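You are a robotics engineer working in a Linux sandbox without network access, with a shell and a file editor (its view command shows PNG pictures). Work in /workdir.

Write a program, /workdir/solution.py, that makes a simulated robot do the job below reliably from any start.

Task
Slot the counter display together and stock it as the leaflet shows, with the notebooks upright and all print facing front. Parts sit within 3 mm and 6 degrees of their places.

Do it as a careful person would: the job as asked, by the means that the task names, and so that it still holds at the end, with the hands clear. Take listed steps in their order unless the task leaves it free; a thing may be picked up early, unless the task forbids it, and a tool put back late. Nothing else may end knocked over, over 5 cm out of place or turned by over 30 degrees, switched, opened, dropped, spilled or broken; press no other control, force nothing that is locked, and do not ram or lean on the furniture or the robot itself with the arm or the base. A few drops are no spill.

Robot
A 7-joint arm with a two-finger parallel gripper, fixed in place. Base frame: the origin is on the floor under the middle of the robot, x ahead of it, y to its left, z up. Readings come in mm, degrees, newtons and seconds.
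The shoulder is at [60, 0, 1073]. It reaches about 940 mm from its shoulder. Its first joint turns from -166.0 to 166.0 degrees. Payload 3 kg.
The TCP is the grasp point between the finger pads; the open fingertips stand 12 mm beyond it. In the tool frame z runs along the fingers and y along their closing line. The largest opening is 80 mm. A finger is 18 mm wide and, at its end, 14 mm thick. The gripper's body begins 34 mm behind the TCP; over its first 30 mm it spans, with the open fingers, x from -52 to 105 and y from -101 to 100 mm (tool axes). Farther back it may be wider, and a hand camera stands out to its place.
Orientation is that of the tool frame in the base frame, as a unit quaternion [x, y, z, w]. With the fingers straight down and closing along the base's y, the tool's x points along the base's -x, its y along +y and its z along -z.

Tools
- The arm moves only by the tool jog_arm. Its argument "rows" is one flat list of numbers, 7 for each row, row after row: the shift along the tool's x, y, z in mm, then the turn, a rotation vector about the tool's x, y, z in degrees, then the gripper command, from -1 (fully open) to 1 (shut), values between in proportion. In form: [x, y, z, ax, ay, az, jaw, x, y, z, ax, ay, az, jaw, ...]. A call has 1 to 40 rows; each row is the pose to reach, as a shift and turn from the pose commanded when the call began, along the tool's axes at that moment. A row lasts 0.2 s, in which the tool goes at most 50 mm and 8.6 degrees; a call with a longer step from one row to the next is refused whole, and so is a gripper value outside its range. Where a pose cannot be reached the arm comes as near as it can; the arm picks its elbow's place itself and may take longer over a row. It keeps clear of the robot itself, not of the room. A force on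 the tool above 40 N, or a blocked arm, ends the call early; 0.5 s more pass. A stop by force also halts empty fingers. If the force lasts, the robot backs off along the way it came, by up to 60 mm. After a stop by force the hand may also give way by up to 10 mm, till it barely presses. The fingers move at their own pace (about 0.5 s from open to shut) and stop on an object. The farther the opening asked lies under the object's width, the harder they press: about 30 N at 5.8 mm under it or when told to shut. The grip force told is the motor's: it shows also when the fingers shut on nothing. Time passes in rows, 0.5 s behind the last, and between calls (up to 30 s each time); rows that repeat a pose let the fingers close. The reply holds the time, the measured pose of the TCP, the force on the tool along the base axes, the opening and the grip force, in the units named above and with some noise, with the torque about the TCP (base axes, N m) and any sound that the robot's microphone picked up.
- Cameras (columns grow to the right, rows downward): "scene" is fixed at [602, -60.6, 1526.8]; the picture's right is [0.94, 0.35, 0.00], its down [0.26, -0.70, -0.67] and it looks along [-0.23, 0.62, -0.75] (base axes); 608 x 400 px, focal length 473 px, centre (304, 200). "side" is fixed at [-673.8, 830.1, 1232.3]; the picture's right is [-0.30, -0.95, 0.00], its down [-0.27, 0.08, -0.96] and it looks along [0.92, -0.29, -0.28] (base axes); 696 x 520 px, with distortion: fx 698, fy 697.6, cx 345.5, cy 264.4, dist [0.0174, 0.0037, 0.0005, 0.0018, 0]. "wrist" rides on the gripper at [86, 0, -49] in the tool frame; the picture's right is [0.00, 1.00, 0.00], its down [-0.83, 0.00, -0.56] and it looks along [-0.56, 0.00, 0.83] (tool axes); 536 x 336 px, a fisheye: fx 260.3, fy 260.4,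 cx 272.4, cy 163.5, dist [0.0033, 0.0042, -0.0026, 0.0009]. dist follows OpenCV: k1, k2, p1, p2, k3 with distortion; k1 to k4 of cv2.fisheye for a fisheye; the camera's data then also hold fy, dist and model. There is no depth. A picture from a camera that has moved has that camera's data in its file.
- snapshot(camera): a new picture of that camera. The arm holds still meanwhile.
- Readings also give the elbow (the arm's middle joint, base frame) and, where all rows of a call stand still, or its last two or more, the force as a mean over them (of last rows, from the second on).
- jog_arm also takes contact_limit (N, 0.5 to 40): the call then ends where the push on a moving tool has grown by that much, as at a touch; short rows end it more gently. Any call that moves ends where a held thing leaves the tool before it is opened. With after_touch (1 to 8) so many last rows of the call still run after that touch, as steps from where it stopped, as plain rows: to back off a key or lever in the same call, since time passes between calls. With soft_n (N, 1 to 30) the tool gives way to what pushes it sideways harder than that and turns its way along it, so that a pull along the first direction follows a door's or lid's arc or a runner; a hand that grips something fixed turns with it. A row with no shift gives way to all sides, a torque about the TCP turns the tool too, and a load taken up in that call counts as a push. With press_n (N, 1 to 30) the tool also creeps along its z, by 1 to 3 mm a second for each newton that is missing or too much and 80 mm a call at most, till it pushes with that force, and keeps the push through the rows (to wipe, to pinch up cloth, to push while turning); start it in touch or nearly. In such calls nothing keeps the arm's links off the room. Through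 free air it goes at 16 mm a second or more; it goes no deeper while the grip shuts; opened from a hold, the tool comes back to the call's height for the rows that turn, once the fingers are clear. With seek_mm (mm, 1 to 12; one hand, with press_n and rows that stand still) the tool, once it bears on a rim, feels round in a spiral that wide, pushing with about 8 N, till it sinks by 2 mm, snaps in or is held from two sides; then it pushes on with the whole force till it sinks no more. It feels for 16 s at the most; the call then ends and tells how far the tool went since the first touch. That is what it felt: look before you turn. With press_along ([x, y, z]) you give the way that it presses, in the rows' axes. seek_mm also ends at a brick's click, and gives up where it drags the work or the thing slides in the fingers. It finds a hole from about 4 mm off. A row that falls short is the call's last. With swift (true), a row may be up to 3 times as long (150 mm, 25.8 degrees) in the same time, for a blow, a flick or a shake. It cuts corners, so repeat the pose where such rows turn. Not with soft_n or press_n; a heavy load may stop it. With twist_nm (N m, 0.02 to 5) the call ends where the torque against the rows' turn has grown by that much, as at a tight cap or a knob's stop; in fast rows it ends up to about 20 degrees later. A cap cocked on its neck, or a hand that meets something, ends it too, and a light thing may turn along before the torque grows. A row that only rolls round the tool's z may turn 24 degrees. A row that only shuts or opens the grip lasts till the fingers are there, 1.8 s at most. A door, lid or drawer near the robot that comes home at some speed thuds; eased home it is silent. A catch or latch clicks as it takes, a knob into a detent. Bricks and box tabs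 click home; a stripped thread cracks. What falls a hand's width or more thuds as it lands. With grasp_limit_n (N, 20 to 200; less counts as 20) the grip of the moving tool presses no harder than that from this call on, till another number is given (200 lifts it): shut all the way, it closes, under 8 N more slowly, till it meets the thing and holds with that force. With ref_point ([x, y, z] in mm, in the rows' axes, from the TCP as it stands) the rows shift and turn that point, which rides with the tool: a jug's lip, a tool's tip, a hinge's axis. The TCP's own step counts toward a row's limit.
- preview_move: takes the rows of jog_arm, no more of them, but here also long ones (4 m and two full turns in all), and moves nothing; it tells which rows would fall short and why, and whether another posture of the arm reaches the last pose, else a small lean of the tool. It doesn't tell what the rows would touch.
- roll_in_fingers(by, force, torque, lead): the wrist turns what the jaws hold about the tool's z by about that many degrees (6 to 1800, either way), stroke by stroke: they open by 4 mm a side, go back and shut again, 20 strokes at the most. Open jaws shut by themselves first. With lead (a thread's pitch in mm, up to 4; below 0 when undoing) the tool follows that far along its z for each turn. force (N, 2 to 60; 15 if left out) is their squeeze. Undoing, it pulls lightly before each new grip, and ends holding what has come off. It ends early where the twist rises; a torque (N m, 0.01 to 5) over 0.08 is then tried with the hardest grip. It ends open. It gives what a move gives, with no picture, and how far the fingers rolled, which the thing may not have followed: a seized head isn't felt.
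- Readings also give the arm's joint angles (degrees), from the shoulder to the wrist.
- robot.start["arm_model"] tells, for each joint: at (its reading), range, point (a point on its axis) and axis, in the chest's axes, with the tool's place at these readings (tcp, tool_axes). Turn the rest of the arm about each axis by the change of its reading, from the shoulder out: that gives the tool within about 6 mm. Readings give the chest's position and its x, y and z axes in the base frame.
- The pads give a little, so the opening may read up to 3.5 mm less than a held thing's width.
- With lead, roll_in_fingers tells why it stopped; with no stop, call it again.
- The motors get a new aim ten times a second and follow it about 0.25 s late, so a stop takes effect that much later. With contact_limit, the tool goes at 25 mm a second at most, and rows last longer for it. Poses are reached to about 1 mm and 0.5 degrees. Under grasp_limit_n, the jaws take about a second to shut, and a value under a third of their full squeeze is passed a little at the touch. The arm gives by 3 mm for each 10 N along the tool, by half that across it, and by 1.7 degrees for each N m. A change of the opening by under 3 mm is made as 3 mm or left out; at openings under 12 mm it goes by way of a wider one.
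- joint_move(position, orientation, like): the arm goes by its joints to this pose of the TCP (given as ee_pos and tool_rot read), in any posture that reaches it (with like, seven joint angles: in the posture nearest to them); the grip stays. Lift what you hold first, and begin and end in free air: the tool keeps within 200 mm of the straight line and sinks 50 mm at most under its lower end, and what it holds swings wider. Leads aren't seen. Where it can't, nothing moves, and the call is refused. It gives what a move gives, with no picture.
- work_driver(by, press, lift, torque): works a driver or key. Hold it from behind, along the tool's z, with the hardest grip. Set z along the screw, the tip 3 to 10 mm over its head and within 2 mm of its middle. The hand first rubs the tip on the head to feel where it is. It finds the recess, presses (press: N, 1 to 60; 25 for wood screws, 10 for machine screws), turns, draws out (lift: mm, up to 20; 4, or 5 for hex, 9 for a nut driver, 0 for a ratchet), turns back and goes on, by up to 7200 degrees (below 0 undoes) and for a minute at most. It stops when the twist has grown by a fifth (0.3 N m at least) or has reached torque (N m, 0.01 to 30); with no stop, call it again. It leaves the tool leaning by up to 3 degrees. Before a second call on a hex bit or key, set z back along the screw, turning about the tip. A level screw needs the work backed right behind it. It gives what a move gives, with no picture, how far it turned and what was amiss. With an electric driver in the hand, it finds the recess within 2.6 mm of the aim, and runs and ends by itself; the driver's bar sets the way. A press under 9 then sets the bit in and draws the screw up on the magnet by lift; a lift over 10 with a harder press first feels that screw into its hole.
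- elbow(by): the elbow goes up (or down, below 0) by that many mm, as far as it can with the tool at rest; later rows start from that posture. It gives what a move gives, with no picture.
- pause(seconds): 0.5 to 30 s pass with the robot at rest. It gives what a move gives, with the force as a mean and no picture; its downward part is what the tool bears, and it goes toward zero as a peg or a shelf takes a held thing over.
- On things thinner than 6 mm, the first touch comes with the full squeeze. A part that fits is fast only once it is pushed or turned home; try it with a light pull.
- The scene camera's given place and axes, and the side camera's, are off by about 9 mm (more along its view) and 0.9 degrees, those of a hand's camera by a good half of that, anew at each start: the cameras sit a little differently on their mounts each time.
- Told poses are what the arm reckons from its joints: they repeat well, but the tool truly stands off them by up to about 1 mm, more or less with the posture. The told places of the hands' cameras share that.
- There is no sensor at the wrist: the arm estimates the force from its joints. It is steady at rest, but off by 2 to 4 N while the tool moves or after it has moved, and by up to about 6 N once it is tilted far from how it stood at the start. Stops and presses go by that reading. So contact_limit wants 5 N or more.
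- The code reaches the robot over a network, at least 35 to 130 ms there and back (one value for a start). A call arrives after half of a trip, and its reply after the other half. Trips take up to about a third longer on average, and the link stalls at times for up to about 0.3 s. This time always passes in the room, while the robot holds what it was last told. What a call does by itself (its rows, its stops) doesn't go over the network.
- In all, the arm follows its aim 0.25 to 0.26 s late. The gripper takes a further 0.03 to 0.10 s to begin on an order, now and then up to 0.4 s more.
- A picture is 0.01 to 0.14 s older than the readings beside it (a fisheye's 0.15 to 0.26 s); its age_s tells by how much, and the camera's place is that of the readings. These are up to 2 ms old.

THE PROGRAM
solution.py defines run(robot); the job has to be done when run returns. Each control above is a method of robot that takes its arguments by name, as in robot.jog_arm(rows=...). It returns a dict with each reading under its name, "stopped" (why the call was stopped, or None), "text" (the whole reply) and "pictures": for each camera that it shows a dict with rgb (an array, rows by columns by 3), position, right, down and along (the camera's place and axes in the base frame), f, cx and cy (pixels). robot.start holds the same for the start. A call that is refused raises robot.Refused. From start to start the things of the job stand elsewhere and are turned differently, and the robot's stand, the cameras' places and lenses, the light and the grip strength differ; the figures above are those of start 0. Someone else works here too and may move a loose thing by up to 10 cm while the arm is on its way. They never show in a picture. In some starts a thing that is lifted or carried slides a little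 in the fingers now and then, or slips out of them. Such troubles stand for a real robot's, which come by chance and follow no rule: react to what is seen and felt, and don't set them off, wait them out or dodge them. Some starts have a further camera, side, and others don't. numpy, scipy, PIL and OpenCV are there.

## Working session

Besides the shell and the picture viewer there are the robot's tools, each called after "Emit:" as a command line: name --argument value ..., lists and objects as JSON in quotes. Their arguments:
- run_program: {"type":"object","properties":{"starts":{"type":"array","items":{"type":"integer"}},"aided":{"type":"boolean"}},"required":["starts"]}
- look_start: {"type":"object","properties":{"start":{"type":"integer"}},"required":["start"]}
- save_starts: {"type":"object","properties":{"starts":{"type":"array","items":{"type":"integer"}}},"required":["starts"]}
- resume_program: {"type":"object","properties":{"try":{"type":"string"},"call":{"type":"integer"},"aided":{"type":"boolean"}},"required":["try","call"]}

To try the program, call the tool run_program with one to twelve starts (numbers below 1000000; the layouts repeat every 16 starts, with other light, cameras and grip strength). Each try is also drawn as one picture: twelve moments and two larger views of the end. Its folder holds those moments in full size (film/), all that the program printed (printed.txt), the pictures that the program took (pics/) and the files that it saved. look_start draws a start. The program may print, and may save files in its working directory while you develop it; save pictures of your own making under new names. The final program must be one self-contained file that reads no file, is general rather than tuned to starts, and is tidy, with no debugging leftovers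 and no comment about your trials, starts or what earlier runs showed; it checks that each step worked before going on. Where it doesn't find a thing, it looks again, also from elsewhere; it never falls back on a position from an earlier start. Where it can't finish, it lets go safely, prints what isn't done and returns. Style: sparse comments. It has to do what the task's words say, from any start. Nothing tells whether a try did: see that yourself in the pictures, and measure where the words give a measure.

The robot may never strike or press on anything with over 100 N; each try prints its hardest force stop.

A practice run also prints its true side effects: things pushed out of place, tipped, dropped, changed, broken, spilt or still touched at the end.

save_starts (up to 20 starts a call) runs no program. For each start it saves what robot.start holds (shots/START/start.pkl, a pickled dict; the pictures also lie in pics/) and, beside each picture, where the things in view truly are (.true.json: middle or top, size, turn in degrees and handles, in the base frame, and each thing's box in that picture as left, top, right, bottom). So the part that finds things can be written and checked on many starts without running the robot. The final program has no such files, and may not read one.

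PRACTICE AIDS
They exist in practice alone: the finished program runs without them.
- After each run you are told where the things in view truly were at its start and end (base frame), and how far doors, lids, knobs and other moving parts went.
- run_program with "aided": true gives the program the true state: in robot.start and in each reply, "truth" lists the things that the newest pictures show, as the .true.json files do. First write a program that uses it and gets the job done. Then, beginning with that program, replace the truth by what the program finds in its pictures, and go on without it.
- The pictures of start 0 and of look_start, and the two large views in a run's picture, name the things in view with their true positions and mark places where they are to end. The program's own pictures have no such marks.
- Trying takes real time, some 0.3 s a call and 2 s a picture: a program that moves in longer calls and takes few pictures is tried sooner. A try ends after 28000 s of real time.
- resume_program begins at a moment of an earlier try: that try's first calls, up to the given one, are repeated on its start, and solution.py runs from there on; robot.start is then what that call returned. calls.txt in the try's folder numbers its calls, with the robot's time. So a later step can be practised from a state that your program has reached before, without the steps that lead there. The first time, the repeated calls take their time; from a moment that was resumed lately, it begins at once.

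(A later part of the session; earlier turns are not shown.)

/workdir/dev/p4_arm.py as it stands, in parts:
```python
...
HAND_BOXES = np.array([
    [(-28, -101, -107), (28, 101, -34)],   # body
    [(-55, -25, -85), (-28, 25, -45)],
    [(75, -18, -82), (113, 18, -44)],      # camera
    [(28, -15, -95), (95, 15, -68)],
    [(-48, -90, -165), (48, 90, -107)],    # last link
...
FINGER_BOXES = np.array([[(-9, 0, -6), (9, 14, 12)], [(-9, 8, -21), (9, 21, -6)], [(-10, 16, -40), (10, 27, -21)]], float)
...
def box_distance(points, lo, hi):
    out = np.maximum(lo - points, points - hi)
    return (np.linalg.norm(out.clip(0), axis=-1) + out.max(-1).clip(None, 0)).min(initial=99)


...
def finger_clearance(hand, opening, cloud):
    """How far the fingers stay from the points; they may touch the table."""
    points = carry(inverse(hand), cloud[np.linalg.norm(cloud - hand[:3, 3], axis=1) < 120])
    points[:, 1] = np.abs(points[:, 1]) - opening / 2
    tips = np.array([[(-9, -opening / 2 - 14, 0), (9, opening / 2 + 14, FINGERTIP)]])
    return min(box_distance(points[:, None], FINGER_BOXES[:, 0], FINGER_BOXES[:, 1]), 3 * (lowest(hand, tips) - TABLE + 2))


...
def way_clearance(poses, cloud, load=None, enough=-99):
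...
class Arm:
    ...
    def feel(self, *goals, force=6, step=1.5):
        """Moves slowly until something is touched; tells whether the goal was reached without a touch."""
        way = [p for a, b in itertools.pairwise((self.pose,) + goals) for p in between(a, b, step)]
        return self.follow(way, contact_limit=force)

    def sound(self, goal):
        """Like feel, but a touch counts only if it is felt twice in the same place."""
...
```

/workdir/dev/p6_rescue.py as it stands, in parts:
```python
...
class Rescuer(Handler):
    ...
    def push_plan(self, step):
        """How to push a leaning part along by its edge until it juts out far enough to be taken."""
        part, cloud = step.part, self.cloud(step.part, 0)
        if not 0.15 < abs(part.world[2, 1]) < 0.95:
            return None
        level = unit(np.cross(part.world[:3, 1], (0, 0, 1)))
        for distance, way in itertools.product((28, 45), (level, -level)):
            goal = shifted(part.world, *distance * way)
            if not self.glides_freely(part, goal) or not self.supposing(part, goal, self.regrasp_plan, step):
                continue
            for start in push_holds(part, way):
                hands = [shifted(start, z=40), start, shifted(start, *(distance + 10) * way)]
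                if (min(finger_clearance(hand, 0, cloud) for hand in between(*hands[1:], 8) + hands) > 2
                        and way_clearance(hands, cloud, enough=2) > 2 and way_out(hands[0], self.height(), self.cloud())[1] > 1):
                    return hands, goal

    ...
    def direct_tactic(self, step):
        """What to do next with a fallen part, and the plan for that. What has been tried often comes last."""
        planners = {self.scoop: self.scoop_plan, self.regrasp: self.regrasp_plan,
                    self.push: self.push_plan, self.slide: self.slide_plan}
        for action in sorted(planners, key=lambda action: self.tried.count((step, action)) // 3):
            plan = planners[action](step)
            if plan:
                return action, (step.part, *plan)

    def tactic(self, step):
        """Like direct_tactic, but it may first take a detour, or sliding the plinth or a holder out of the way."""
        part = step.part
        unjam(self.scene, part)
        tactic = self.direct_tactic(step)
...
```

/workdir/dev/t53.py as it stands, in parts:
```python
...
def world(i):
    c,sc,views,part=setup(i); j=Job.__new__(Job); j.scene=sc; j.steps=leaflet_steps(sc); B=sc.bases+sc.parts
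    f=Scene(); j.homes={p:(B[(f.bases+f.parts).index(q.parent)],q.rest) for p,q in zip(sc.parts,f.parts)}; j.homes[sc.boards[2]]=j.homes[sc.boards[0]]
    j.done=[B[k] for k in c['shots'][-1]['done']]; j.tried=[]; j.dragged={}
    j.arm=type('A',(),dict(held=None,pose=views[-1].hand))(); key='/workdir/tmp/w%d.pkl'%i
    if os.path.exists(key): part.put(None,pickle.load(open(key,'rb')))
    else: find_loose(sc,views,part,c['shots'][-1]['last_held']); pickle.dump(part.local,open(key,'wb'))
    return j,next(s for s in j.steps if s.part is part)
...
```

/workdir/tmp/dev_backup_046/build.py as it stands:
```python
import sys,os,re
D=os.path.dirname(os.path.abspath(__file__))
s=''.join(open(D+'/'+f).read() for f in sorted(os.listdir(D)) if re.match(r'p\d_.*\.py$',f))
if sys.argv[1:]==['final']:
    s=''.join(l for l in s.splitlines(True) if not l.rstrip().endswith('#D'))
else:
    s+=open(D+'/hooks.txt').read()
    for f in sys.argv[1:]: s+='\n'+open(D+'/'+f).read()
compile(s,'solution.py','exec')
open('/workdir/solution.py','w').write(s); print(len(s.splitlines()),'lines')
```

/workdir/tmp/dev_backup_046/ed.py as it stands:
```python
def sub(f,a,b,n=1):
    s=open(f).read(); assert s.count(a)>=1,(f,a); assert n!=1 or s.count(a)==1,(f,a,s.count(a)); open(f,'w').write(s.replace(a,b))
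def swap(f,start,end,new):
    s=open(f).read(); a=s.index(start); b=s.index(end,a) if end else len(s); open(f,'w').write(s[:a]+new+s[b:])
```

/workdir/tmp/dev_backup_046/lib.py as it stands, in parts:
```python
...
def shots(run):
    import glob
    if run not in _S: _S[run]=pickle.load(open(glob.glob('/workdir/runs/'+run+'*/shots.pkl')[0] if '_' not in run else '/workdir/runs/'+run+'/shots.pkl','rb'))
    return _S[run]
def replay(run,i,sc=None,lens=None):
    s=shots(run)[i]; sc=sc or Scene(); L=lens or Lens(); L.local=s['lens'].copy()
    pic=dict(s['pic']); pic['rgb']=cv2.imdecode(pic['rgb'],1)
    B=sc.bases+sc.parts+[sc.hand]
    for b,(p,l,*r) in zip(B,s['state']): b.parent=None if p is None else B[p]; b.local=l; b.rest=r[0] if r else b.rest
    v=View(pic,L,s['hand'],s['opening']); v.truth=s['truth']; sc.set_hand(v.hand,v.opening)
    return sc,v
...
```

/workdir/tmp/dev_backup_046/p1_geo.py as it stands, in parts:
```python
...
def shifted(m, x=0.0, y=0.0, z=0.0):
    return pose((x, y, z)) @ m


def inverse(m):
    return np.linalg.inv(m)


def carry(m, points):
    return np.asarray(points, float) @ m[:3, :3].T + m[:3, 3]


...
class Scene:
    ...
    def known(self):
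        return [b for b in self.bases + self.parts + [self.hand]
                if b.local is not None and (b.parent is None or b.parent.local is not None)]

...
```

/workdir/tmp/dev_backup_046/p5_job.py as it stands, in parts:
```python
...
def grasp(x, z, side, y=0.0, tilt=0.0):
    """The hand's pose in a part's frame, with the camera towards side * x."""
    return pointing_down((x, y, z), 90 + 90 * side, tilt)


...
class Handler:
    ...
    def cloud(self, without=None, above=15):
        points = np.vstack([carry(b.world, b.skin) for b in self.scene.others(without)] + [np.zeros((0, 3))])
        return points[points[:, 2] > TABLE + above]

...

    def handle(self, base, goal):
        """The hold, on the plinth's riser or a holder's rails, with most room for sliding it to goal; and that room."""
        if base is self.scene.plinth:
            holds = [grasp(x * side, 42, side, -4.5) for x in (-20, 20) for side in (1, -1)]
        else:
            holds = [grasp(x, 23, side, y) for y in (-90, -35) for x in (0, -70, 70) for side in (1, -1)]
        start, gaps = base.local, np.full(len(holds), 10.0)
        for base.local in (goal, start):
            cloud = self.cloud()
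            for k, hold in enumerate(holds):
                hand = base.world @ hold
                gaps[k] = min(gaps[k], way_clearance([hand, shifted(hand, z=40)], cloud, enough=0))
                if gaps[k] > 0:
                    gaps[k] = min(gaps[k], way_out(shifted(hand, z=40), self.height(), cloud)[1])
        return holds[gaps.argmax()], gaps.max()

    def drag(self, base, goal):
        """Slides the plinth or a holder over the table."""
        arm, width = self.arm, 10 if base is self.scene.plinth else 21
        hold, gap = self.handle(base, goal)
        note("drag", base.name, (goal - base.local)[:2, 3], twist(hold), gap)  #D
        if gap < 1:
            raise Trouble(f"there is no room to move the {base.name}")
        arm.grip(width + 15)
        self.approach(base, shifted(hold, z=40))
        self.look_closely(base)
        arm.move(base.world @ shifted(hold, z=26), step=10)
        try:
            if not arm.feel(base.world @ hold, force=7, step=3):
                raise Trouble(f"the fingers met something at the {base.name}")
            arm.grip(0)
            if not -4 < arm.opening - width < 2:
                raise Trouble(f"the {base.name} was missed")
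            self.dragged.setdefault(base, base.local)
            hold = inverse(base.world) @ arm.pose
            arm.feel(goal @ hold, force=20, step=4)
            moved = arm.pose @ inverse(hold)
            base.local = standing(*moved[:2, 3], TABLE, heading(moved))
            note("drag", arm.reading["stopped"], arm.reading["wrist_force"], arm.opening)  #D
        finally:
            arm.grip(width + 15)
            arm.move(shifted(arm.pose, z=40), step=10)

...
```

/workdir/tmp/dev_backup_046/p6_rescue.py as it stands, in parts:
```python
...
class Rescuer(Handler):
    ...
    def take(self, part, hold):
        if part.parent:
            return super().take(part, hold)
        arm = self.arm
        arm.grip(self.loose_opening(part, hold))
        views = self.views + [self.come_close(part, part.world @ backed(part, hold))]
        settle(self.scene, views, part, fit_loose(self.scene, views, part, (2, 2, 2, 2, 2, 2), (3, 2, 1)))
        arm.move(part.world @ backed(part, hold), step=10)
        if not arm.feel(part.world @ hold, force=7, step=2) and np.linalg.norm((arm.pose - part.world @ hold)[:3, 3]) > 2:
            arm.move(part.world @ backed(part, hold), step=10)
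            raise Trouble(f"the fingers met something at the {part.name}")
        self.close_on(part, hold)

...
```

```bash
cd /workdir/dev && sed -n 1,140p p5_job.py
```

```text
# ---------------------------------------------------------------- handling the parts

CLEAR = TABLE + 285
FLAT = (5, 5, 0, 0, 0, 3)
UNSURE = (2, 1.5, 3, 2, 1.5, 1)
IN_PLANE = np.array([1, 0, 1, 0, 1, 0])
NARROW = (-85, 40, 310), (0, 0, 400), (85, 40, 310), (175, -20, 310)  # turn, distance back and height of the hand
WIDE = (-85, 85, 305), (0, 75, 305), (85, 85, 305), (175, 60, 305)

HALF_TURN = standing(0, 0, 0, 180)
LEAN = 12.0
ROCK = 14.0


class Step:
    """Where a part goes and how it may be held.

    Shifted by beside, its foot would land on something entry mm above the seat. mouth tells how it gets
    in: "slot" is a plain one, "stepped" has one wall higher than the other, others are chamfered.
    """

    def __init__(self, part, base, seat, entry, beside, grasps, mouth=None, turnable=False):
        self.part, self.base, self.seat, self.entry, self.beside = part, base, seat, entry, beside
        self.grasps, self.mouth, self.hover = grasps, mouth, (*beside, entry + SLACK + 12)
        self.turns = [np.eye(4)] + [HALF_TURN] * turnable

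    def leaning(self, side, shift, share=1.0):
        """The part's pose in the base when it leans, with the foot's lower edge shifted from the mouth."""
        toe = np.array([0, side * self.part.corners[:, 1].max(), 0])
        return self.seat @ pose(toe + shift + (0, 0, self.entry), (-side * share * LEAN, 0, 0)) @ pose(-toe)


def grasp(x, z, side, y=0.0, tilt=0.0):
    """The hand's pose in a part's frame, with the camera towards side * x."""
    return pointing_down((x, y, z), 90 + 90 * side, tilt)


def width(part, hold):
    """How wide the part is between the pads."""
    return np.ptp(carry(inverse(hold), part.slab)[:, 1])


def straighten(part, height=0.0):
    """Takes the lean out of the pose of a part in a groove, as the fingers will."""
    if part.parent:
        nudge(part, (0, 0, 0, -offset(part)[3], 0, 0), (0, 0, height))


def grasps_at(*places):
    return [grasp(x, z, side) for x, z in places for side in (1, -1)]


def leaflet_steps(scene):
    plinth, steps = scene.plinth, []
    for side, s in zip(scene.sides, (-1, 1)):
        steps.append(Step(side, plinth, standing(s * SLOT_X, SLOT_Y, 8, 90), 14, (0, -5.5 * s),
                          grasps_at((8, 88), (14, 100)), "slot"))
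    for board, y, entry, beside, z in zip(scene.boards, (-PITCH, 0, PITCH), (58.6, 84, 104), (-3, -3, 6), (42.5, 68.5, 88)):
        steps.append(Step(board, plinth, standing(0, SLOT_Y + y, PLINTH_TOP), entry, (6, beside),
                          [grasp(30 * s, z, s) for s in (1, -1)], "stepped" if beside < 0 else None, turnable=True))
    steps[-1].grasps = [grasp(end * x, 87, side * end, tilt=side * tilt)
                        for x, tilt in ((30, 0), (40, 16), (30, 24), (62, 0)) for side in (1, -1) for end in (1, -1)]
    steps.append(Step(scene.divider, plinth, standing(0, SLOT_Y, 42, 90), 80, (7, 7), grasps_at((12, 96))))
    books = {book.name.split()[0]: book for book in scene.notebooks}
    for colour, x, row in (("green", 45, 0), ("red", -45, 0), ("blue", -45, 1), ("black", 45, 1)):
        seat = standing(x, SLOT_Y + PITCH * (row - 0.5), (PLINTH_TOP, 52)[row])
        steps.append(Step(books[colour], plinth, seat, (82, 74)[row], (np.sign(x) * 10, 3 * row),
                          grasps_at((2, (100, 111)[row]), (2, 111))))
    steps.append(Step(scene.header, plinth, standing(0, HOLE_Y, 8), 14, (0, 10),
                      [grasp(x, 216, s, -POST_Y) for x in (0, 45, -45) for s in (1, -1)]))
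    return steps


class Handler:
    """Finds the things and moves parts between the holders and the display."""

    def __init__(self, robot):
        self.robot, self.arm, self.scene = robot, Arm(robot), Scene()
        self.steps = leaflet_steps(self.scene)
        self.homes = {part: (part.parent, part.rest) for part in self.scene.parts}
        self.homes[self.scene.boards[2]] = self.homes[self.scene.boards[0]]
        self.dragged, self.done, self.sure_hold, self.doubted = {}, [], True, np.eye(4)

    # ------------------------------------------------------------ looking

    def overview(self, azimuth, r=520):
        return self.look_from(pointing_down(polar(azimuth, r, max(TABLE + 390, self.height())), azimuth, -10))

    def look_from(self, hand):
        self.rise()
        self.arm.sweep(crossing(self.arm.pose, hand))
        self.arm.raise_elbow()
        return self.arm.look()

    def look_round(self, centre, stations=WIDE):
        """Pictures of a place on the table from all sides."""
        return [self.look_from(pointing_down(carry(standing(*centre[:2], TABLE, yaw), (-back, 0, z)), yaw, -8))
                for turn, back, z in stations for yaw in [bearing(centre) + turn]]

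    def survey(self):
        scene, fixed = self.scene, self.robot.start["pictures"]["scene"]
        eye, along = np.array(fixed["position"]), np.array(fixed["along"])
        middle = bearing(eye + along * (TABLE - eye[2]) / along[2])
        self.arm.grip(80)
        views = [self.overview(middle + turn) for turn in (30, 0, -30)]
        further = [(middle + turn, r) for turn, r in ((-60, 520), (60, 520), (15, 620), (-15, 420), (95, 520), (-95, 520))]
        for base in scene.bases:
            while not find(scene, views[-4:], base, calibrated=base is not scene.plinth):
                if further:
                    azimuth, r = further.pop(0)
                    views.append(self.overview(np.clip(azimuth, -150, 150), r))
                elif base is scene.leaflet:
                    break
                else:
                    raise Trouble(f"the {base.name} was not found")
            if base is scene.plinth:
                self.calibrate()
            note("found", base.name, twist(base.local)[[0, 1, 5]] if base.local is not None else None)  #D
        scene.table = table_top(scene, views)

    def calibrate(self):
        """Finds how the camera sits on the hand from pictures of the plinth and the fingers taken all round."""
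        scene, arm, plinth = self.scene, self.arm, self.scene.plinth
        for _ in range(3):
            shots = self.look_round(plinth.world[:3, 3], NARROW)
            error = np.mean([twist(inverse(v.read @ arm.mount) @ v.told) for v in shots], 0)
            arm.mount = arm.mount @ pose(error[:3], error[3:])
            for view in shots:
                view.hand = view.told @ inverse(arm.mount)
            freedom = {plinth: FLAT, arm.lens: MOUNT}
            refine(scene, shots, freedom, (8, 6, 4, 3, 2, 1))
            sets = refine(scene, shots, freedom, (5, 4, 3, 2, 1, 0.7), also=[scene.hand])
            note("lens", twist(arm.lens.local), [(e.support(plinth), e.support(scene.hand)) for e in sets])  #D
            if min(edges.support(plinth) for edges in sets) > 0.62:
                return
            arm.lens.local = np.eye(4)
            find(scene, shots[-1:], plinth, calibrated=False)
        raise Trouble("the plinth was lost from sight")
```

```bash
cd /workdir/dev && sed -n 140,500p p5_job.py
```

```text
        raise Trouble("the plinth was lost from sight")

    def track(self, view, base, span=10, enough=0.58):
        """Updates the poses of a standing thing and its parts from a view; gives the edges if it was seen there."""
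        group = self.scene.group(base)
        before = [body.local for body in group]
        fits = [(enough, None, before)]
        for reach in (0, span):
            if reach:
                search(self.scene, view, base, (reach, reach, 0, 0, 0, reach / 2))
            edges, = refine(self.scene, [view], {body: FLAT if body is base else body.play for body in group}, (3, 2, 1, 0.7))
            note("track", base.name, twist(inverse(before[0]) @ base.local)[[0, 1, 5]], edges.support(), len(edges.uv), [edges.support(b) for b in edges.bodies])  #D
            fits.append((edges.support(), edges, [body.local for body in group]))
            for body, local in zip(group, before):
                body.local = local
            if fits[-1][0] > 0.72:
                break
        _, edges, best = max(fits, key=lambda fit: fit[0])
        for body, local in zip(group, best):
            body.local = local
        return edges

    def doubt(self, thing):
        """Breaks off for a new look from above, unless such a look has just found the thing in the same place."""
        if np.abs(thing.world - self.doubted).max() > 4:
            self.doubted = thing.world
            raise Trouble(f"the {thing.name} may have been moved")

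    def look_closely(self, base):
        if not self.track(self.arm.look(), base, 5, 0.48):
            self.doubt(base)

    def locate(self, base):
        """Checks from above where a thing stands, and looks for it if it has been moved."""
        view = self.arm.look()
        if self.track(view, base):
            return
        note("trouble", "moved?", base.name)  #D
        if find(self.scene, [view], base):
            return
        centre = base.world[:3, 3]
        for turn, r in ((0, -90), (10, -150), (-10, -30)):
            if find(self.scene, [self.overview(bearing(centre) + turn, min(radius(centre) + r, 660))], base):
                return
        raise Trouble(f"the {base.name} was not found")

    # ------------------------------------------------------------ ways

    def cloud(self, without=None, above=15):
        points = np.vstack([carry(b.world, b.skin) for b in self.scene.others(without)] + [np.zeros((0, 3))])
        return points[points[:, 2] > TABLE + above]

    def load(self):
        held = self.arm.held
        return held and (held, held.local)

    def height(self, load=None):
        """The hand's height for travelling above everything."""
        load = load or self.load()
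        if not load:
            return CLEAR + 50
        hang = carry(load[1], load[0].corners)[:, 2].max()
        return max(CLEAR + 50, hang + (TABLE + 205 if load[0] is self.scene.header else CLEAR))

    def rise(self):
        here = self.arm.pose
        if here[2, 3] < self.height() - 15:
            way = way_out(here, self.height(), self.cloud(), self.load())[0]
            self.arm.move(*(way[1:] or [pulled_in(shifted(here, z=self.height() - here[2, 3]))]), step=30)

    def travel(self, goal):
        """Goes to where the hand can come down to goal from. A part is carried no higher than it must be."""
        here, cloud, load, top = self.arm.pose, self.cloud(), self.load(), self.height()
        lowest = max(here[2, 3], goal[2, 3]) if load and self.scene.leaflet.local is not None else top
        for height in [*np.arange(lowest, top, 30), top]:
            up, down = (way_out(end, height, cloud, load)[0] for end in (here, goal))
            across = crossing(up[-1], down[-1])
            if way_clearance(up[-1:] + across, cloud, load, 7) > 7:
                break
        note("travel", height - TABLE, len(up), len(down))  #D
        self.arm.move(*up[1:], step=30)
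        self.arm.sweep(across)
        if not load:
            self.arm.raise_elbow()

    def approach(self, base, goal):
        """Travels to base, checks where it stands and comes down to goal, given in its frame."""
        for _ in range(3):
            planned = base.world @ goal
            self.travel(planned)
            self.locate(base)
            if np.linalg.norm((base.world @ goal - planned)[:3, 3]) < 12 and np.linalg.norm((self.arm.pose - planned)[:2, 3]) < 200:
                break
        self.descend(base.world @ goal)

    def descend(self, goal):
        way, gap = way_out(goal, self.arm.pose[2, 3], self.cloud(), self.load())
        note("way", len(way), gap)  #D
        if gap < -1:
            raise Trouble("there is no clear way down")
        self.arm.move(*way[::-1], step=25)

    def lift_for(self, part):
        """How far a part must be raised to be free of its holder."""
        return SLACK + (42 if part is self.scene.header else 25)

    def opening_for(self, part):
        return 18 if part in self.scene.notebooks else 13

    def above(self, part, hold):
        """The hand's pose, in the part's frame, with the fingertips just clear of its top."""
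        return shifted(hold, z=part.corners[:, 2].max() - hold[2, 3] + 19)

    def reach_clearance(self, part, hold):
        cloud, clear = self.cloud(part), part.world @ self.above(part, hold)
        gap = way_clearance([part.world @ hold, clear], cloud)
        return min(gap, way_out(clear, self.height(), cloud)[1]) if gap > 0 else gap

    def pick_clearance(self, part, hold):
        cloud, hand, load = self.cloud(part), part.world @ hold, (part, inverse(hold))
        lifted = shifted(hand, z=self.lift_for(part))
        gap = min(way_clearance([hand, lifted], cloud), self.reach_clearance(part, hold))
        return min(gap, way_out(lifted, self.height(load), cloud, load)[1]) if gap > 0 else gap

    def lean_side(self, step, hold):
        """The side that a part can best lean to as it enters its slot, and the room there."""
        cloud = self.cloud(step.part)
        sides = [np.sign(step.beside[1])] if step.base is self.scene.plinth else [1, -1]  # the riser is close on the inside
        return max((way_clearance([step.base.world @ step.leaning(side, (0, 0, -2)) @ hold], cloud), side) for side in sides)[::-1]

    def place_clearance(self, step, hold):
        cloud, load = self.cloud(step.part), (step.part, inverse(hold))
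        hand, hover = step.base.world @ step.seat @ hold, step.base.world @ step.seat @ pose(step.hover) @ hold
        gap = way_clearance([hand, shifted(hand, z=step.entry), hover], cloud)
        if step.mouth == "slot":
            gap = min(gap, self.lean_side(step, hold)[1])
        return min(gap, way_out(hover, self.height(load), cloud, load)[1]) if gap > 0 else gap

    def choose(self, step):
        """The room at both ends with the first grasp that has enough, or else with the roomiest; and that grasp."""
        best = (-99, -99, None)
        for rank, hold in enumerate(step.grasps):
            gap = self.pick_clearance(step.part, hold)
            if min(gap, 7) - 0.4 * rank > best[0] and gap > 0:
                gap = min(gap, max(self.place_clearance(step, turn @ hold) for turn in step.turns))
                best = max(best, (min(gap, 7) - 0.4 * rank, gap, hold), key=lambda option: option[0])
            if best[0] > 7 - 0.4 * (rank + 1):
                break
        note("choose", step.part.name, best[1], rank)  #D
        return best[1:]

    def choose_pull(self, step):
        """The room for drawing a board along its groove from under the header's sign, the grasp and the new pose."""
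        board, best = step.part, (-99, None, None)
        start = board.local
        for end in (1, -1):
            goal = pose((end * 85 - start[0, 3], 0, 0)) @ start
            for (x, tilt), side in itertools.product(((85, 32), (87, 36), (88, 40)), (1, -1)):
                hold = grasp(end * x, 86, side * end, tilt=side * tilt)
                gap = self.reach_clearance(board, hold)
                board.local = goal
                if gap > max(best[0], 0):
                    ahead = carry(inverse(board.world), self.cloud(board)) * (end, 1, 1)
                    gap = min(gap, self.reach_clearance(board, hold), box_distance(ahead, (40, -2, 0), (104, 2, 100)) - 4)
                if gap > max(best[0], 0):
                    best = max(best, (min(gap, self.choose(step)[0]), hold, goal), key=lambda option: option[0])
                board.local = start
                if best[0] > 3:
                    return best
        return best

    # ------------------------------------------------------------ handling

    def enclose(self, part, hold):
        """Brings the open fingers round a part that stands in a holder or in the display."""
        arm, base = self.arm, part.parent
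        arm.grip(self.opening_for(part) + 12)
        self.approach(base, part.local @ self.above(part, hold))
        self.look_closely(base)
        note("part", offset(part))  #D
        straighten(part, hold[2, 3] / 2)
        arm.move(part.world @ self.above(part, hold), step=10)
        if not arm.feel(part.world @ hold, force=7, step=3):
            arm.move(part.world @ self.above(part, hold), step=10)
            part.put(None, part.world)
            raise Trouble(f"the fingers met something at the {part.name}")

    def take(self, part, hold):
        self.enclose(part, hold)
        self.close_on(part, hold)

    def close_on(self, part, hold):
        arm, opening = self.arm, self.arm.opening
        arm.grip(0)
        if arm.opening < 2 or not -4 < arm.opening - width(part, hold) < 2.5:
            note("missed", arm.opening)  #D
            arm.grip(opening)
            raise Trouble(f"the {part.name} was missed")
        note("taken", twist(inverse(part.world) @ arm.pose @ inverse(hold)), arm.reading["grasp_force"], arm.reading["joint angles"])  #D
        taken = twist(inverse(hold) @ inverse(part.world) @ arm.pose) * IN_PLANE
        arm.held, self.sure_hold = part, part.parent is not None
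        part.put(self.scene.hand, inverse(hold @ pose(taken[:3], taken[3:])))

    def aim(self, frame, foot):
        """The hand's pose that brings the held part's foot to a point in frame; a slight tilt is left as it is."""
        part, here = self.arm.held, self.arm.pose
        goal = frame @ inverse(part.local)
        if np.linalg.norm(twist(inverse(goal) @ here)[3:]) < 0.55:
            goal[:3, :3] = here[:3, :3]
        return shifted(goal, *(carry(frame, foot) - carry(goal, part.local[:3, 3])))

    def foot(self, frame):
        return carry(inverse(frame) @ self.arm.pose, self.arm.held.local[:3, 3])

    def correct_hold(self, step, frame):
        """Takes it that the held part rests beside the mouth; gives how far it has slid down in the fingers."""
        part, slide = self.arm.held, self.foot(frame)[2] - step.entry - 0.5
        note("slide", slide, self.arm.opening)  #D
        part.put(part.parent, part.local @ pose((0, 0, -slide)))
        return slide

    def has_slid(self, step, frame):
        """Lowers the part beside the mouth: if it touches early, it hangs lower in the fingers than it did."""
        touched = not self.arm.sound(self.aim(frame, (*step.beside, step.entry + (4 if self.sure_hold else -6))))
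        slide = self.correct_hold(step, frame) if touched else 0
        if self.foot(frame)[2] < step.entry + 2:
            self.arm.move(self.aim(frame, (*step.beside, step.entry + 4)), step=4)
        return slide > 3.5

    def toe_in(self, step, frame):
        """Sets the foot's edge into a plain slot with the part leaning, slides it to the wall and rights it."""
        arm, part, half = self.arm, step.part, step.part.corners[:, 1].max()
        side = self.lean_side(step, inverse(part.local))[0]
        for x, y in ((0, 0), (1.2, 0), (-1.2, 0), (0, 1), (0, -1), (2.4, 0.5), (-2.4, -0.5)):
            first, *rest = (step.base.world @ step.leaning(side, (x, y + side * across, z), share) @ inverse(part.local)
                            for across, z, share in ((-half, 4, 1), (-half, -2, 1), (4, -2.5, 1), (2, -5, 0), (1, -7, 0)))
            arm.move(first, step=8)
            arm.feel(*rest[:2], force=10, step=1)
            arm.feel(*rest[2:], force=8, step=2.5)
            note("toe", (x, y), self.foot(frame), arm.reading["wrist_force"])  #D
            if self.foot(frame)[2] < step.entry - 4.5:
                return True
            if self.foot(frame)[2] > step.entry + 1.8:
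                self.correct_hold(step, frame)
            arm.move(shifted(arm.pose, z=7), step=4)
        return False

    def enter(self, step, frame):
        """Brings the part from beside the mouth into it; tells whether that worked."""
        if step.mouth == "slot":
            return self.toe_in(step, frame)
        if step.mouth == "stepped":
            x, z = step.beside[0], step.entry
            feet = (x, 1.3, z + 4), (x, 1.3, z - 3), (x, 0.3, z - 8), (x, 0.3, z - 24)
            self.arm.feel(*[self.aim(frame, foot) for foot in feet], force=9)
            note("stepped", self.foot(frame), self.arm.reading["wrist_force"])  #D
            self.arm.feel(self.aim(frame, (0, 0, self.foot(frame)[2])))
        else:
            self.arm.move(self.aim(frame, (0, 0, step.entry + 4)), step=4)
        return True

    def probes(self, part, height):
        """The offsets at which to try again when a part sticks so high above its seat."""
        if part is self.scene.header:
            grid = [(1.8 * i + 0.9 * (j % 2), 1.4 * j) for j in range(-3, 4) for i in range(-12, 13) if abs(i) < 4 or j == 0]
            return sorted(grid, key=lambda offset: np.hypot(offset[0], 1.2 * offset[1]))[1:]
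        along = [(1.3 * s * k, 0) for k in range(1, 7) for s in (1, -1)]
        across = [(1.3 * i, 0.9 * j) for i, j in ((0, 1), (0, -1), (1, 1), (-1, -1), (1, -1), (-1, 1), (0, 2), (0, -2))]
        return along[:6] + across[:2] + along[6:] + across[2:] if height < 26 else across[:2] + along[:2] + across[2:] + along[2:]

    def push_home(self, step, frame):
        """Lowers the held part onto its seat, feeling round where it sticks; tells whether it got there."""
        arm, left, lowest = self.arm, [], np.inf
        centre = aside = self.foot(frame)[:2] * (step.mouth == "slot")
        while True:
            arm.feel(*[self.aim(frame, (*aside, z)) for z in (self.foot(frame)[2], -4)])
            foot = self.foot(frame)
            note("insert", aside, foot, twist(inverse(frame) @ arm.pose @ step.part.local)[3:], arm.reading["wrist_force"])  #D
            if foot[2] < (35 if step.base is self.scene.plinth and step.part in self.scene.notebooks else 4):
                return True
            if foot[2] < lowest - 4:
                centre, lowest = foot[:2] if foot[2] < step.entry - 6 else aside, foot[2]
                left = self.probes(step.part, lowest)
            if not left:
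                return False
            aside = centre + left.pop(0)
            arm.move(shifted(arm.pose, z=5), step=4)

    def place(self, step):
        arm, part, base = self.arm, step.part, step.base
        turn = max(step.turns, key=lambda turn: self.place_clearance(step, turn @ inverse(part.local)))
        part.put(part.parent, part.local @ turn)
        self.approach(base, step.seat @ pose(step.hover) @ inverse(part.local))
        self.look_closely(base)
        frame = base.world @ step.seat
        note("hover", twist(inverse(frame) @ part.world))  #D
        arm.move(self.aim(frame, step.hover), step=6)
        if self.has_slid(step, frame) and base is self.scene.plinth and part not in self.scene.notebooks + [self.scene.header]:
            trouble = f"the {part.name} has slid in the fingers"
        elif self.enter(step, frame) and self.push_home(step, frame):
            return self.release(base, step.seat)
        else:
            trouble = f"the {part.name} does not go in"
        self.sure_hold = False
        arm.move(shifted(arm.pose, z=step.hover[2] - self.foot(frame)[2]), step=5)
        raise Trouble(trouble)

    def release(self, base, seat):
        arm, part = self.arm, self.arm.held
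        hold, arm.held = inverse(part.local), None
        part.put(base, seat)
        self.withdraw(part, hold)

    def withdraw(self, part, hold):
        self.arm.grip(self.opening_for(part))
        self.arm.move(shifted(self.arm.pose, z=max(self.above(part, hold)[2, 3] - hold[2, 3], 15) + 6), step=8)

    def look_at(self, part):
        """Takes a picture of a standing part's face from nearby."""
        arm, cloud, here = self.arm, self.cloud(), self.arm.pose
        front = -part.world[:3, 1]
        ways = [[here, shifted(here, z=up), shifted(here, *(side * 55 * front + (0, 0, up)))]
                for up in (25, 60, 100) for side in (1, -1)]
        way = next((w for w in ways if way_clearance(w, cloud, enough=8) > 8), None)
        if way:
            arm.move(*way[1:], step=25)
        else:
            self.rise()
        return arm.look()

    def is_home(self, step):
        """Whether a part is in its place in the display, either way round if it may be; it then belongs to the plinth."""
        local = inverse(step.base.world) @ step.part.world
        for seat in (step.seat @ turn for turn in step.turns):
            off = twist(inverse(seat) @ local)
            if np.abs(off[:2]).max() < 4 and -6 < off[2] < 4 and np.linalg.norm(off[3:]) < 6:
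                step.part.put(step.base, seat)
                step.part.local = local
                return True
        return False

    def is_seated(self, step, view):
        part = step.part
        part.local = part.rest
        if not self.track(view, step.base, 8, 0.48):
            return False
        search(self.scene, view, part, (2, 0, 6, 4, 0, 0))
        edges, = refine(self.scene, [view], {part: UNSURE}, (2, 1, 0.7))
        note("seated", offset(part), edges.support())  #D
        return edges.support() > 0.45 and self.is_home(step)

    def confirm(self, step):
        """Checks that a part that was let go sits in its place, looking from all sides if in doubt."""
        part = step.part
        if self.is_seated(step, self.look_at(part)):
            return
        note("trouble", "seated?")  #D
        if not any(self.is_seated(step, view) for view in self.look_round(part.world[:3, 3])):
            part.put(None, part.world)
            raise Trouble(f"the {part.name} is not in its place")
```

```bash
cd /workdir/dev && python - <<'E'
from ed import *
sub('p5_job.py','''                gaps[k] = min(gaps[k], way_clearance([hand, shifted(hand, z=40)], cloud, enough=0))
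''','''                gaps[k] = min(gaps[k], way_clearance([hand, shifted(hand, z=40)], cloud, enough=0),
                              finger_clearance(hand, self.handle_width(base) + 15, cloud) + 4)
''')
sub('p5_job.py','''    def handle(self, base, goal):
''','''    def handle_width(self, base):
        return 10 if base is self.scene.plinth else 21

    def handle(self, base, goal):
''')
sub('p5_job.py','''arm, width = self.arm, 10 if base is self.scene.plinth else 21''','''arm, width = self.arm, self.handle_width(base)''')
E
cat > t55.py <<'E'
from t53 import *
j,step=world(143)
sc=j.scene
for base in sc.bases[:3]:
    holds=[grasp(x * side, 42, side, -4.5) for x in (-20, 20) for side in (1, -1)] if base is sc.plinth else [grasp(x, 23, side, y) for y in (-90, -35) for x in (0, -70, 70) for side in (1, -1)]
    print(base.name,[round(finger_clearance(base.world@h,j.handle_width(base)+15,j.cloud())+4,1) for h in holds], j.handle(base,base.local)[1])
E
python t55.py; python build.py resume.txt
```

```text
plinth [np.float64(-1.6), np.float64(-1.7), np.float64(-1.7), np.float64(-1.6)] -4.798734252801182
book holder [np.float64(11.6), np.float64(11.6), np.float64(11.6), np.float64(11.6), np.float64(11.6), np.float64(11.6), np.float64(11.6), np.float64(11.6), np.float64(11.6), np.float64(11.6), np.float64(11.6), np.float64(11.6)] 9.442340817494141
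board holder [np.float64(11.6), np.float64(11.6), np.float64(11.6), np.float64(11.6), np.float64(11.6), np.float64(11.6), np.float64(0.2), np.float64(0.2), np.float64(0.4), np.float64(0.4), np.float64(-0.3), np.float64(-0.3)] 1.4883451592268184
2545 lines
```

Emit:
resume_program --try "049_start148" --call 209 --aided true

```text
start 148: the program ran to its end; ended at 1724 s after 529 calls; force stops 0; side effects: none; picture: runs/050_start148/film.png
truly, at the start (base frame, mm): display plinth middle [352.0, 520.0, 766.0], turned -138.0 degrees; side board middle [506.0, 305.0, 807.0], turned -53.0 degrees; side board middle [576.0, 213.0, 807.0], turned -53.0 degrees; low cross board middle [82.0, 663.0, 772.0], turned -50.0 degrees; medium cross board middle [125.0, 698.0, 785.0], turned -50.0 degrees; tall cross board middle [171.0, 736.0, 798.0], turned -50.0 degrees; divider middle [585.0, 292.0, 800.0], turned -53.0 degrees; display notebook middle [719.0, 322.0, 811.0], turned -53.0 degrees; display notebook middle [599.0, 374.0, 811.0], turned -53.0 degrees; display notebook middle [667.0, 283.0, 811.0], turned -53.0 degrees; display notebook middle [650.0, 413.0, 811.0], turned -53.0 degrees; header sign middle [218.0, 776.0, 870.0], turned -50.0 degrees; book holder middle [613.0, 313.0, 752.0], turned -53.0 degrees
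truly, at the end (base frame, mm): display plinth middle [384.0, 476.0, 766.0], turned -128.0 degrees; side board middle [430.0, 554.0, 807.0], turned -38.0 degrees; side board middle [319.0, 412.0, 807.0], turned -38.0 degrees; low cross board middle [361.0, 494.0, 786.0], turned -128.0 degrees; medium cross board middle [374.0, 483.0, 799.0], turned -128.0 degrees; tall cross board middle [388.0, 473.0, 812.0], turned -128.0 degrees; divider middle [374.0, 484.0, 834.0], turned -38.0 degrees; display notebook middle [394.0, 524.0, 825.0], turned -128.0 degrees; display notebook middle [340.0, 453.0, 825.0], turned -128.0 degrees; display notebook middle [408.0, 513.0, 855.0], turned -128.0 degrees; display notebook middle [353.0, 442.0, 855.0], turned -128.0 degrees; header sign middle [409.0, 457.0, 870.0], turned -128.0 degrees; board holder middle [172.0, 700.0, 760.0], turned -53.0 degrees; book holder middle [611.0, 312.0, 752.0], turned -53.0 degrees
Trying again: the fingers met something at the medium cross board
Trying again: the fingers met something at the medium cross board
Trying again: the fingers met something at the medium cross board
header end 529 calls 121 pictures 1724.00 s; real 1326.44 cpu 213.14
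```

```bash
cd /workdir/runs/050_start148 && grep -vE '^(look|track|way|elbow|travel|fit |choose)' notes.txt | head -64 | cut -c1-230; sed -n '/def sound/,/return True/p' /workdir/dev/p4_arm.py; git -C /workdir status 2>/dev/null | head -1; grep -n "arm.sound(part.world" /workdir/dev/p6_rescue.py; grep -n handle_width /workdir/dev/p5_job.py
```

```text
===== medium cross board 459.60
loose 1.42 0.94 [-0.00 0.84 0.55] [129.01 737.90 783.47]
edge [0.00 -0.20 0.00 0.00 0.00 -0.00] 392.80 135.08
plan regrasp [-0.00 0.84 0.55] [129.01 737.90 784.97] 
close 0.86
stop stopped in row 7: the force on the tool changed by as much as was asked; the commanded pose now lies on the row's line, as far along as the tool got [64.20 801.60 798.10] [-1.50 0.20 -0.20]
stop stopped in row 4: the force on the tool changed by as much as was asked; the commanded pose now lies on the row's line, as far along as the tool got [64.30 801.90 797.60] [-0.90 0.00 0.50]
trouble the fingers met something at the medium cross board
===== medium cross board 540.10
expected 0.95 [0.57 -0.54 0.92 -0.16 0.01 -0.36]
plan regrasp [-0.00 0.84 0.55] [129.56 739.09 783.79] 
close 0.91
stop stopped in row 9: the force on the tool changed by as much as was asked; the commanded pose now lies on the row's line, as far along as the tool got [65.10 804.00 797.90] [0.80 0.80 -2.00]
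stop stopped in row 5: the force on the tool changed by as much as was asked; the commanded pose now lies on the row's line, as far along as the tool got [65.60 803.50 797.20] [0.70 1.50 -1.60]
trouble the fingers met something at the medium cross board
===== medium cross board 590.90
expected 0.94 [0.98 -1.21 1.82 -0.10 -0.30 -0.52]
plan regrasp [-0.00 0.84 0.55] [130.64 740.99 785.34] 
close 0.88
stop stopped in row 8: the force on the tool changed by as much as was asked; the commanded pose now lies on the row's line, as far along as the tool got [66.90 805.80 798.10] [-0.30 0.60 -0.90]
stop stopped in row 4: the force on the tool changed by as much as was asked; the commanded pose now lies on the row's line, as far along as the tool got [67.30 805.90 797.30] [-0.80 1.90 -0.40]
trouble the fingers met something at the medium cross board
===== medium cross board 640.40
expected 0.93 [0.33 -1.40 0.41 -0.09 -0.16 -0.33]
plan push [-0.00 0.84 0.55] [131.42 741.91 784.66] [-17.36 21.97 0.00]
close 0.92
expected 0.90 [0.88 -1.40 -0.92 0.05 -0.20 0.03]
plan push [0.00 0.84 0.55] [113.61 764.48 782.95] [-17.38 21.96 0.00]
close 0.94
expected 0.96 [1.34 0.47 0.25 -0.07 0.02 -0.36]
plan push [-0.00 0.84 0.55] [95.34 787.46 783.52] [-17.12 22.15 0.00]
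close 0.90
expected 0.94 [0.67 -0.42 0.33 0.63 -0.08 -0.43]
plan slide [-0.01 0.84 0.54] [78.41 810.54 783.01] [18.53 -23.59 0.00]
close 0.76
slid [69.90 806.50 794.60] [-1.90 -1.20 7.70]
slid [88.10 782.80 788.30] [-5.00 1.70 5.70]
TRUTH 46 board holder off [8.80 7.70 0.00] tilt 0; tall cross board off [9.30 8.10 0.50] tilt 4; header off [10.50 8.20 -0.00] tilt 1
expected 0.47 [4.22 0.46 13.51 -0.83 -1.12 -0.45]
loose 1.59 0.95 [-0.01 0.83 0.55] [91.85 809.88 784.01]
plan slide [-0.01 0.83 0.55] [91.85 809.88 784.01] [18.05 -23.96 0.00]
TRUTH 50 board holder off [-0.50 -0.80 0.00] tilt 0; tall cross board off [-0.60 -0.40 0.00] tilt 4; header off [-0.50 0.10 -0.40] tilt 1
close 0.75
slid [83.00 806.30 793.90] [-2.60 -1.00 8.40]
slid [101.60 781.70 787.30] [-3.90 1.00 6.00]
TRUTH 52 board holder off [11.50 10.20 0.00] tilt 0; tall cross board off [10.80 9.80 0.70] tilt 4; header off [11.70 9.70 -0.50] tilt 1
expected 0.49 [1.28 0.11 14.61 0.15 -0.72 -0.42]
loose 1.61 0.96 [-0.01 0.84 0.55] [108.28 807.64 783.56]
plan slide [-0.01 0.84 0.55] [108.28 807.64 783.56] [17.74 -24.19 0.00]
TRUTH 56 board holder off [-0.10 0.10 0.00] tilt 0; tall cross board off [-1.10 -0.30 0.00] tilt 4; header off [-0.90 -0.30 -0.40] tilt 1
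close 0.79
slid [100.00 804.50 794.30] [-4.00 0.30 8.20]
slid [117.50 779.00 788.40] [-4.80 1.00 5.30]
TRUTH 58 board holder off [9.20 9.40 0.00] tilt 0; tall cross board off [9.00 8.40 0.60] tilt 4; header off [9.80 9.20 -0.60] tilt 1
expected 0.49 [3.99 0.06 12.78 -0.05 -0.63 -0.63]
loose 1.61 0.96 [-0.01 0.84 0.55] [121.92 805.81 783.42]
plan regrasp [-0.01 0.84 0.55] [121.92 805.81 784.92] 
TRUTH 62 board holder off [-0.30 0.60 0.00] tilt 0; tall cross board off [-0.80 -0.40 0.00] tilt 4; header off [-0.40 0.40 -0.60] tilt 1
close 0.78
taken [0.52 -0.13 0.41 -0.00 0.06 0.23] 31.20 [101.90 68.20 -19.50 61.80 -18.90 36.00 -14.60]
TRUTH 64 medium cross board off [-0.00 -3.90 -0.10] tilt 90
down [-0.20 6.07 0.19 -0.02 0.18 -0.30] [-0.40 -1.50 1.60]
expected 0.94 [0.31 0.17 -0.07 -0.61 0.13 0.06]
plan scoop [0.00 1.00 0.00] [582.04 49.73 742.00] 
    def sound(self, goal):
        """Like feel, but a touch counts only if it is felt twice in the same place."""
        last = self.pose + np.inf
        while not self.feel(goal):
            if np.linalg.norm((self.pose - last)[:3, 3]) < 1.5:
                return False
            last = self.pose
        return True
304:        if not arm.sound(part.world @ hold) and np.linalg.norm((arm.pose - part.world @ hold)[:3, 3]) > 2:
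526:    def handle_width(self, base):
541:                              finger_clearance(hand, self.handle_width(base) + 15, cloud) + 4)
548:        arm, width = self.arm, self.handle_width(base)
```

```bash
cd /workdir/dev && grep -nE '^(look|stop|close|plan|way)' /workdir/runs/050_start148/notes.txt | sed -n 8,16p | cut -c1-120; cat > t56.py <<'E'
from lib import *
import lib; lib.DEBUG=False
S=shots('050_start148')
for k in range(7,10): print(k,S[k]['hand'][:3,3],S[k]['reading']['ee_pos'])
k=9
sc,v=replay('050_start148',k)
T=S[k]['truth']; T=T['things'] if isinstance(T,dict) else T
for t in T:
    if 'board' in t['name'] or 'header' in t['name']: print({a:b for a,b in t.items() if a!='box'})
hand=shifted(S[k]['hand'],*(np.array([64.3,801.9,797.6])-S[k]['reading']['ee_pos']))
print(hand.round(2))
for b in sc.known():
    if b is sc.hand: continue
    P=carry(inverse(hand),carry(b.world,b.skin))
    Q=P.copy(); Q[:,1]=np.abs(Q[:,1])-40
    g=[round(box_distance(P,B[0],B[1]),1) for B in HAND_BOXES]; f=[round(box_distance(Q,B[0],B[1]),1) for B in FINGER_BOXES]
    if min(g+f)<40: print(b.name,g,f)
m=sc.boards[1]; print(carry(inverse(hand)@m.world,m.slab).round(1))
E
python t56.py
```

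```text
17:look 7 call 25 t 513.10 [136.62 577.80 1080.51]
19:plan regrasp [-0.00 0.84 0.55] [129.01 737.90 784.97] 
21:look 8 call 29 t 530.40 [62.14 799.45 1075.88]
22:way 2 23.95
23:look 9 call 31 t 534.20 [62.32 800.02 804.63]
24:close 0.86
25:stop stopped in row 7: the force on the tool changed by as much as was asked; the commanded pose now lies on the row'
26:stop stopped in row 4: the force on the tool changed by as much as was asked; the commanded pose now lies on the row'
29:look 10 call 38 t 548.00 [43.95 738.43 1045.03]
7 [ 136.62  577.8  1080.51] [135.8, 577.8, 1080.8]
8 [  62.14  799.45 1075.88] [61.2, 799.5, 1075.9]
9 [ 62.32 800.02 804.63] [61.8, 800.1, 804.7]
{'name': 'side board', 'centre': [409.0, 590.0, 807.0], 'size': [68.0, 4.0, 118.0], 'yaw': -48.0, 'tilt': 0, 'foot_top_z': [748.0, 866.0]}
{'name': 'side board', 'centre': [276.0, 469.0, 807.0], 'size': [68.0, 4.0, 118.0], 'yaw': -48.0, 'tilt': 0, 'foot_top_z': [748.0, 866.0]}
{'name': 'low cross board', 'centre': [331.0, 542.0, 786.0], 'size': [208.0, 4.0, 48.0], 'yaw': -138.0, 'tilt': 0, 'foot_top_z': [762.0, 810.0]}
{'name': 'medium cross board', 'centre': [129.0, 739.0, 784.0], 'size': [208.0, 4.0, 74.0], 'yaw': -50.0, 'tilt': 57, 'foot_top_z': [762.0, 806.0]}
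{'name': 'tall cross board', 'centre': [172.0, 739.0, 798.0], 'size': [208.0, 4.0, 100.0], 'yaw': -50.0, 'tilt': 4, 'foot_top_z': [748.0, 848.0]}
{'name': 'header sign', 'centre': [218.0, 776.0, 870.0], 'size': [190.0, 11.0, 244.0], 'yaw': -50.0, 'tilt': 1, 'foot_top_z': [748.0, 992.0]}
{'name': 'board holder', 'centre': [151.0, 721.0, 760.0], 'size': [224.0, 220.0, 40.0], 'yaw': -50.0, 'tilt': 0, 'foot_top_z': [740.0, 780.0]}
[[  0.63  -0.65   0.43  64.82]
 [ -0.78  -0.53   0.35 801.82]
 [ -0.    -0.55  -0.83 797.53]
 [  0.     0.     0.     1.  ]]
board holder [np.float64(15.0), np.float64(70.5), np.float64(62.8), np.float64(84.3), np.float64(88.0)] [np.float64(1.0), np.float64(11.4), np.float64(14.5)]
medium cross board [np.float64(47.4), np.float64(60.2), np.float64(57.6), np.float64(81.6), np.float64(99.0)] [np.float64(3.2), np.float64(22.4), np.float64(39.4)]
tall cross board [np.float64(17.3), np.float64(63.7), np.float64(53.9), np.float64(71.1), np.float64(90.0)] [np.float64(4.6), np.float64(4.6), np.float64(8.1)]
[[177.2  35.1  17.6]
 [177.2  35.1  13.6]
 [  3.7  36.6  17.5]
 [  3.7  36.6  13.5]
 [  2.6  32.6  17.5]
 [  2.6  32.6  13.5]
 [  2.5  16.6  17.5]
 [  2.5  16.6  13.5]
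 [178.   15.1  17.6]
 [178.   15.1  13.6]
 [178.1  31.1  17.6]
 [178.1  31.1  13.6]
 [194.2  15.   17.6]
 [194.2  15.   13.6]
 [-13.7  16.8  17.5]
 [-13.7  16.7  13.5]
 [-13.9   0.8  17.6]
 [-13.9   0.7  13.6]
 [194.1  -1.   17.7]
 [194.1  -1.   13.7]
 [183.7  35.1  17.6]
 [183.7  35.1  13.6]
 [194.4  35.   17.6]
 [194.4  35.   13.6]
 [194.2  15.   17.6]
 [194.2  15.   13.6]
 [182.5  15.1  17.6]
 [182.5  15.1  13.6]
 [182.6  31.1  17.6]
 [182.6  31.1  13.6]
 [ -2.8  36.7  17.4]
 [ -2.8  36.7  13.4]
 [-13.6  36.8  17.4]
 [-13.6  36.7  13.4]
 [-13.7  16.8  17.5]
 [-13.7  16.7  13.5]
 [ -2.   16.7  17.5]
 [ -2.   16.6  13.5]
 [ -1.9  32.7  17.5]
 [ -1.9  32.6  13.5]
 [ 92.4  -0.1  17.6]
 [ 92.4  -0.2  13.6]
 [194.1  -1.   17.7]
 [194.1  -1.   13.7]
 [193.8 -34.   17.8]
 [193.8 -34.   13.8]
 [188.8 -39.   17.8]
 [188.8 -39.   13.8]
 [ 93.  -38.1  17.7]
 [ 93.  -38.2  13.7]
 [ 92.1 -34.1  17.7]
 [ 92.1 -34.2  13.7]
 [ 87.9  -0.1  17.6]
 [ 87.9  -0.1  13.6]
 [-13.9   0.8  17.6]
 [-13.9   0.7  13.6]
 [-14.2 -32.2  17.7]
 [-14.2 -32.3  13.7]
 [ -9.2 -37.3  17.7]
 [ -9.2 -37.3  13.7]
 [ 86.5 -38.1  17.7]
 [ 86.5 -38.1  13.7]
 [ 87.6 -34.1  17.7]
 [ 87.6 -34.1  13.7]]
```

```bash
cd /workdir/dev && python - <<'E'
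from ed import *
sub('p6_rescue.py','if not arm.sound(part.world @ hold) and np.linalg.norm','if not arm.feel(part.world @ hold, force=7, step=2) and np.linalg.norm')
sub('p6_rescue.py','''        for distance, way in itertools.product((28, 45), (level, -level)):
''','''        distances = (45, 28) if np.ptp(carry(part.world, part.corners) @ level) > 150 else (28, 45)
        for distance, way in itertools.product(distances, (level, -level)):
''')
sub('p6_rescue.py','''        """What to do next with a fallen part, and the plan for that. What has been tried often comes last."""
        planners = {self.scoop: self.scoop_plan, self.regrasp: self.regrasp_plan,
                    self.push: self.push_plan, self.slide: self.slide_plan}
        for action in sorted(planners, key=lambda action: self.tried.count((step, action)) // 3):
            plan = planners[action](step)
''','''        """What to do next with a fallen part, and the plan for that.

        What has been tried often comes last, but a part that has just been shifted is taken up if it can be.
        """
        planners = {self.scoop: self.scoop_plan, self.regrasp: self.regrasp_plan,
                    self.push: self.push_plan, self.slide: self.slide_plan}
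        wear = {action: self.tried.count((step, action)) // 3 for action in planners}
        if self.tried and self.tried[-1][1] not in (self.scoop, self.regrasp):
            wear[self.scoop] = wear[self.regrasp] = 0
        for action in sorted(planners, key=wear.get):
            plan = planners[action](step)
''')
E
python mkres.py 040_start126 175 && python build.py resume.txt && python lint.py
```

```text
resume at call 700
2552 lines
unused local candidates 585 {'layer'}
unused def Stop
unused def __getattr__
unused const _run
note 40 truth 9 open 2
long lines 7 7179
```

Emit:
resume_program --try "040_start126" --call 700 --aided true

```text
start 126: the program ran to its end; ended at 2603 s after 362 calls; force stops 0; side effects: none; picture: runs/051_start126/film.png
truly, at the start (base frame, mm): display plinth middle [322.0, 447.0, 766.0], turned -139.0 degrees; side board middle [404.0, 233.0, 807.0], turned -34.0 degrees; side board middle [500.0, 168.0, 807.0], turned -34.0 degrees; low cross board middle [124.0, 641.0, 772.0], turned -50.0 degrees; medium cross board middle [166.0, 676.0, 785.0], turned -50.0 degrees; tall cross board middle [212.0, 715.0, 798.0], turned -50.0 degrees; divider middle [482.0, 246.0, 800.0], turned -34.0 degrees; display notebook middle [600.0, 318.0, 811.0], turned -34.0 degrees; display notebook middle [469.0, 328.0, 811.0], turned -34.0 degrees; display notebook middle [563.0, 264.0, 811.0], turned -34.0 degrees; display notebook middle [505.0, 382.0, 811.0], turned -34.0 degrees; header sign middle [259.0, 755.0, 870.0], turned -50.0 degrees; book holder middle [502.0, 275.0, 752.0], turned -34.0 degrees
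truly, at the end (base frame, mm): display plinth middle [322.0, 446.0, 766.0], turned -139.0 degrees; side board middle [381.0, 516.0, 807.0], turned -49.0 degrees; side board middle [245.0, 397.0, 807.0], turned -49.0 degrees; low cross board middle [302.0, 469.0, 786.0], turned 41.0 degrees; medium cross board middle [313.0, 456.0, 799.0], turned 41.0 degrees; tall cross board middle [324.0, 443.0, 812.0], turned -139.0 degrees; divider middle [313.0, 456.0, 834.0], turned -49.0 degrees; display notebook middle [342.0, 492.0, 825.0], turned -139.0 degrees; display notebook middle [273.0, 433.0, 825.0], turned -139.0 degrees; display notebook middle [353.0, 479.0, 855.0], turned -139.0 degrees; display notebook middle [284.0, 419.0, 855.0], turned -139.0 degrees; header sign middle [342.0, 424.0, 870.0], turned -139.0 degrees; board holder middle [306.0, 726.0, 760.0], turned -42.0 degrees
Trying again: the arm fell short
Trying again: the arm fell short
Trying again: the arm fell short
Trying again: the arm fell short
Trying again: the arm fell short
header end 362 calls 74 pictures 2603.30 s; real 900.68 cpu 90.55
```

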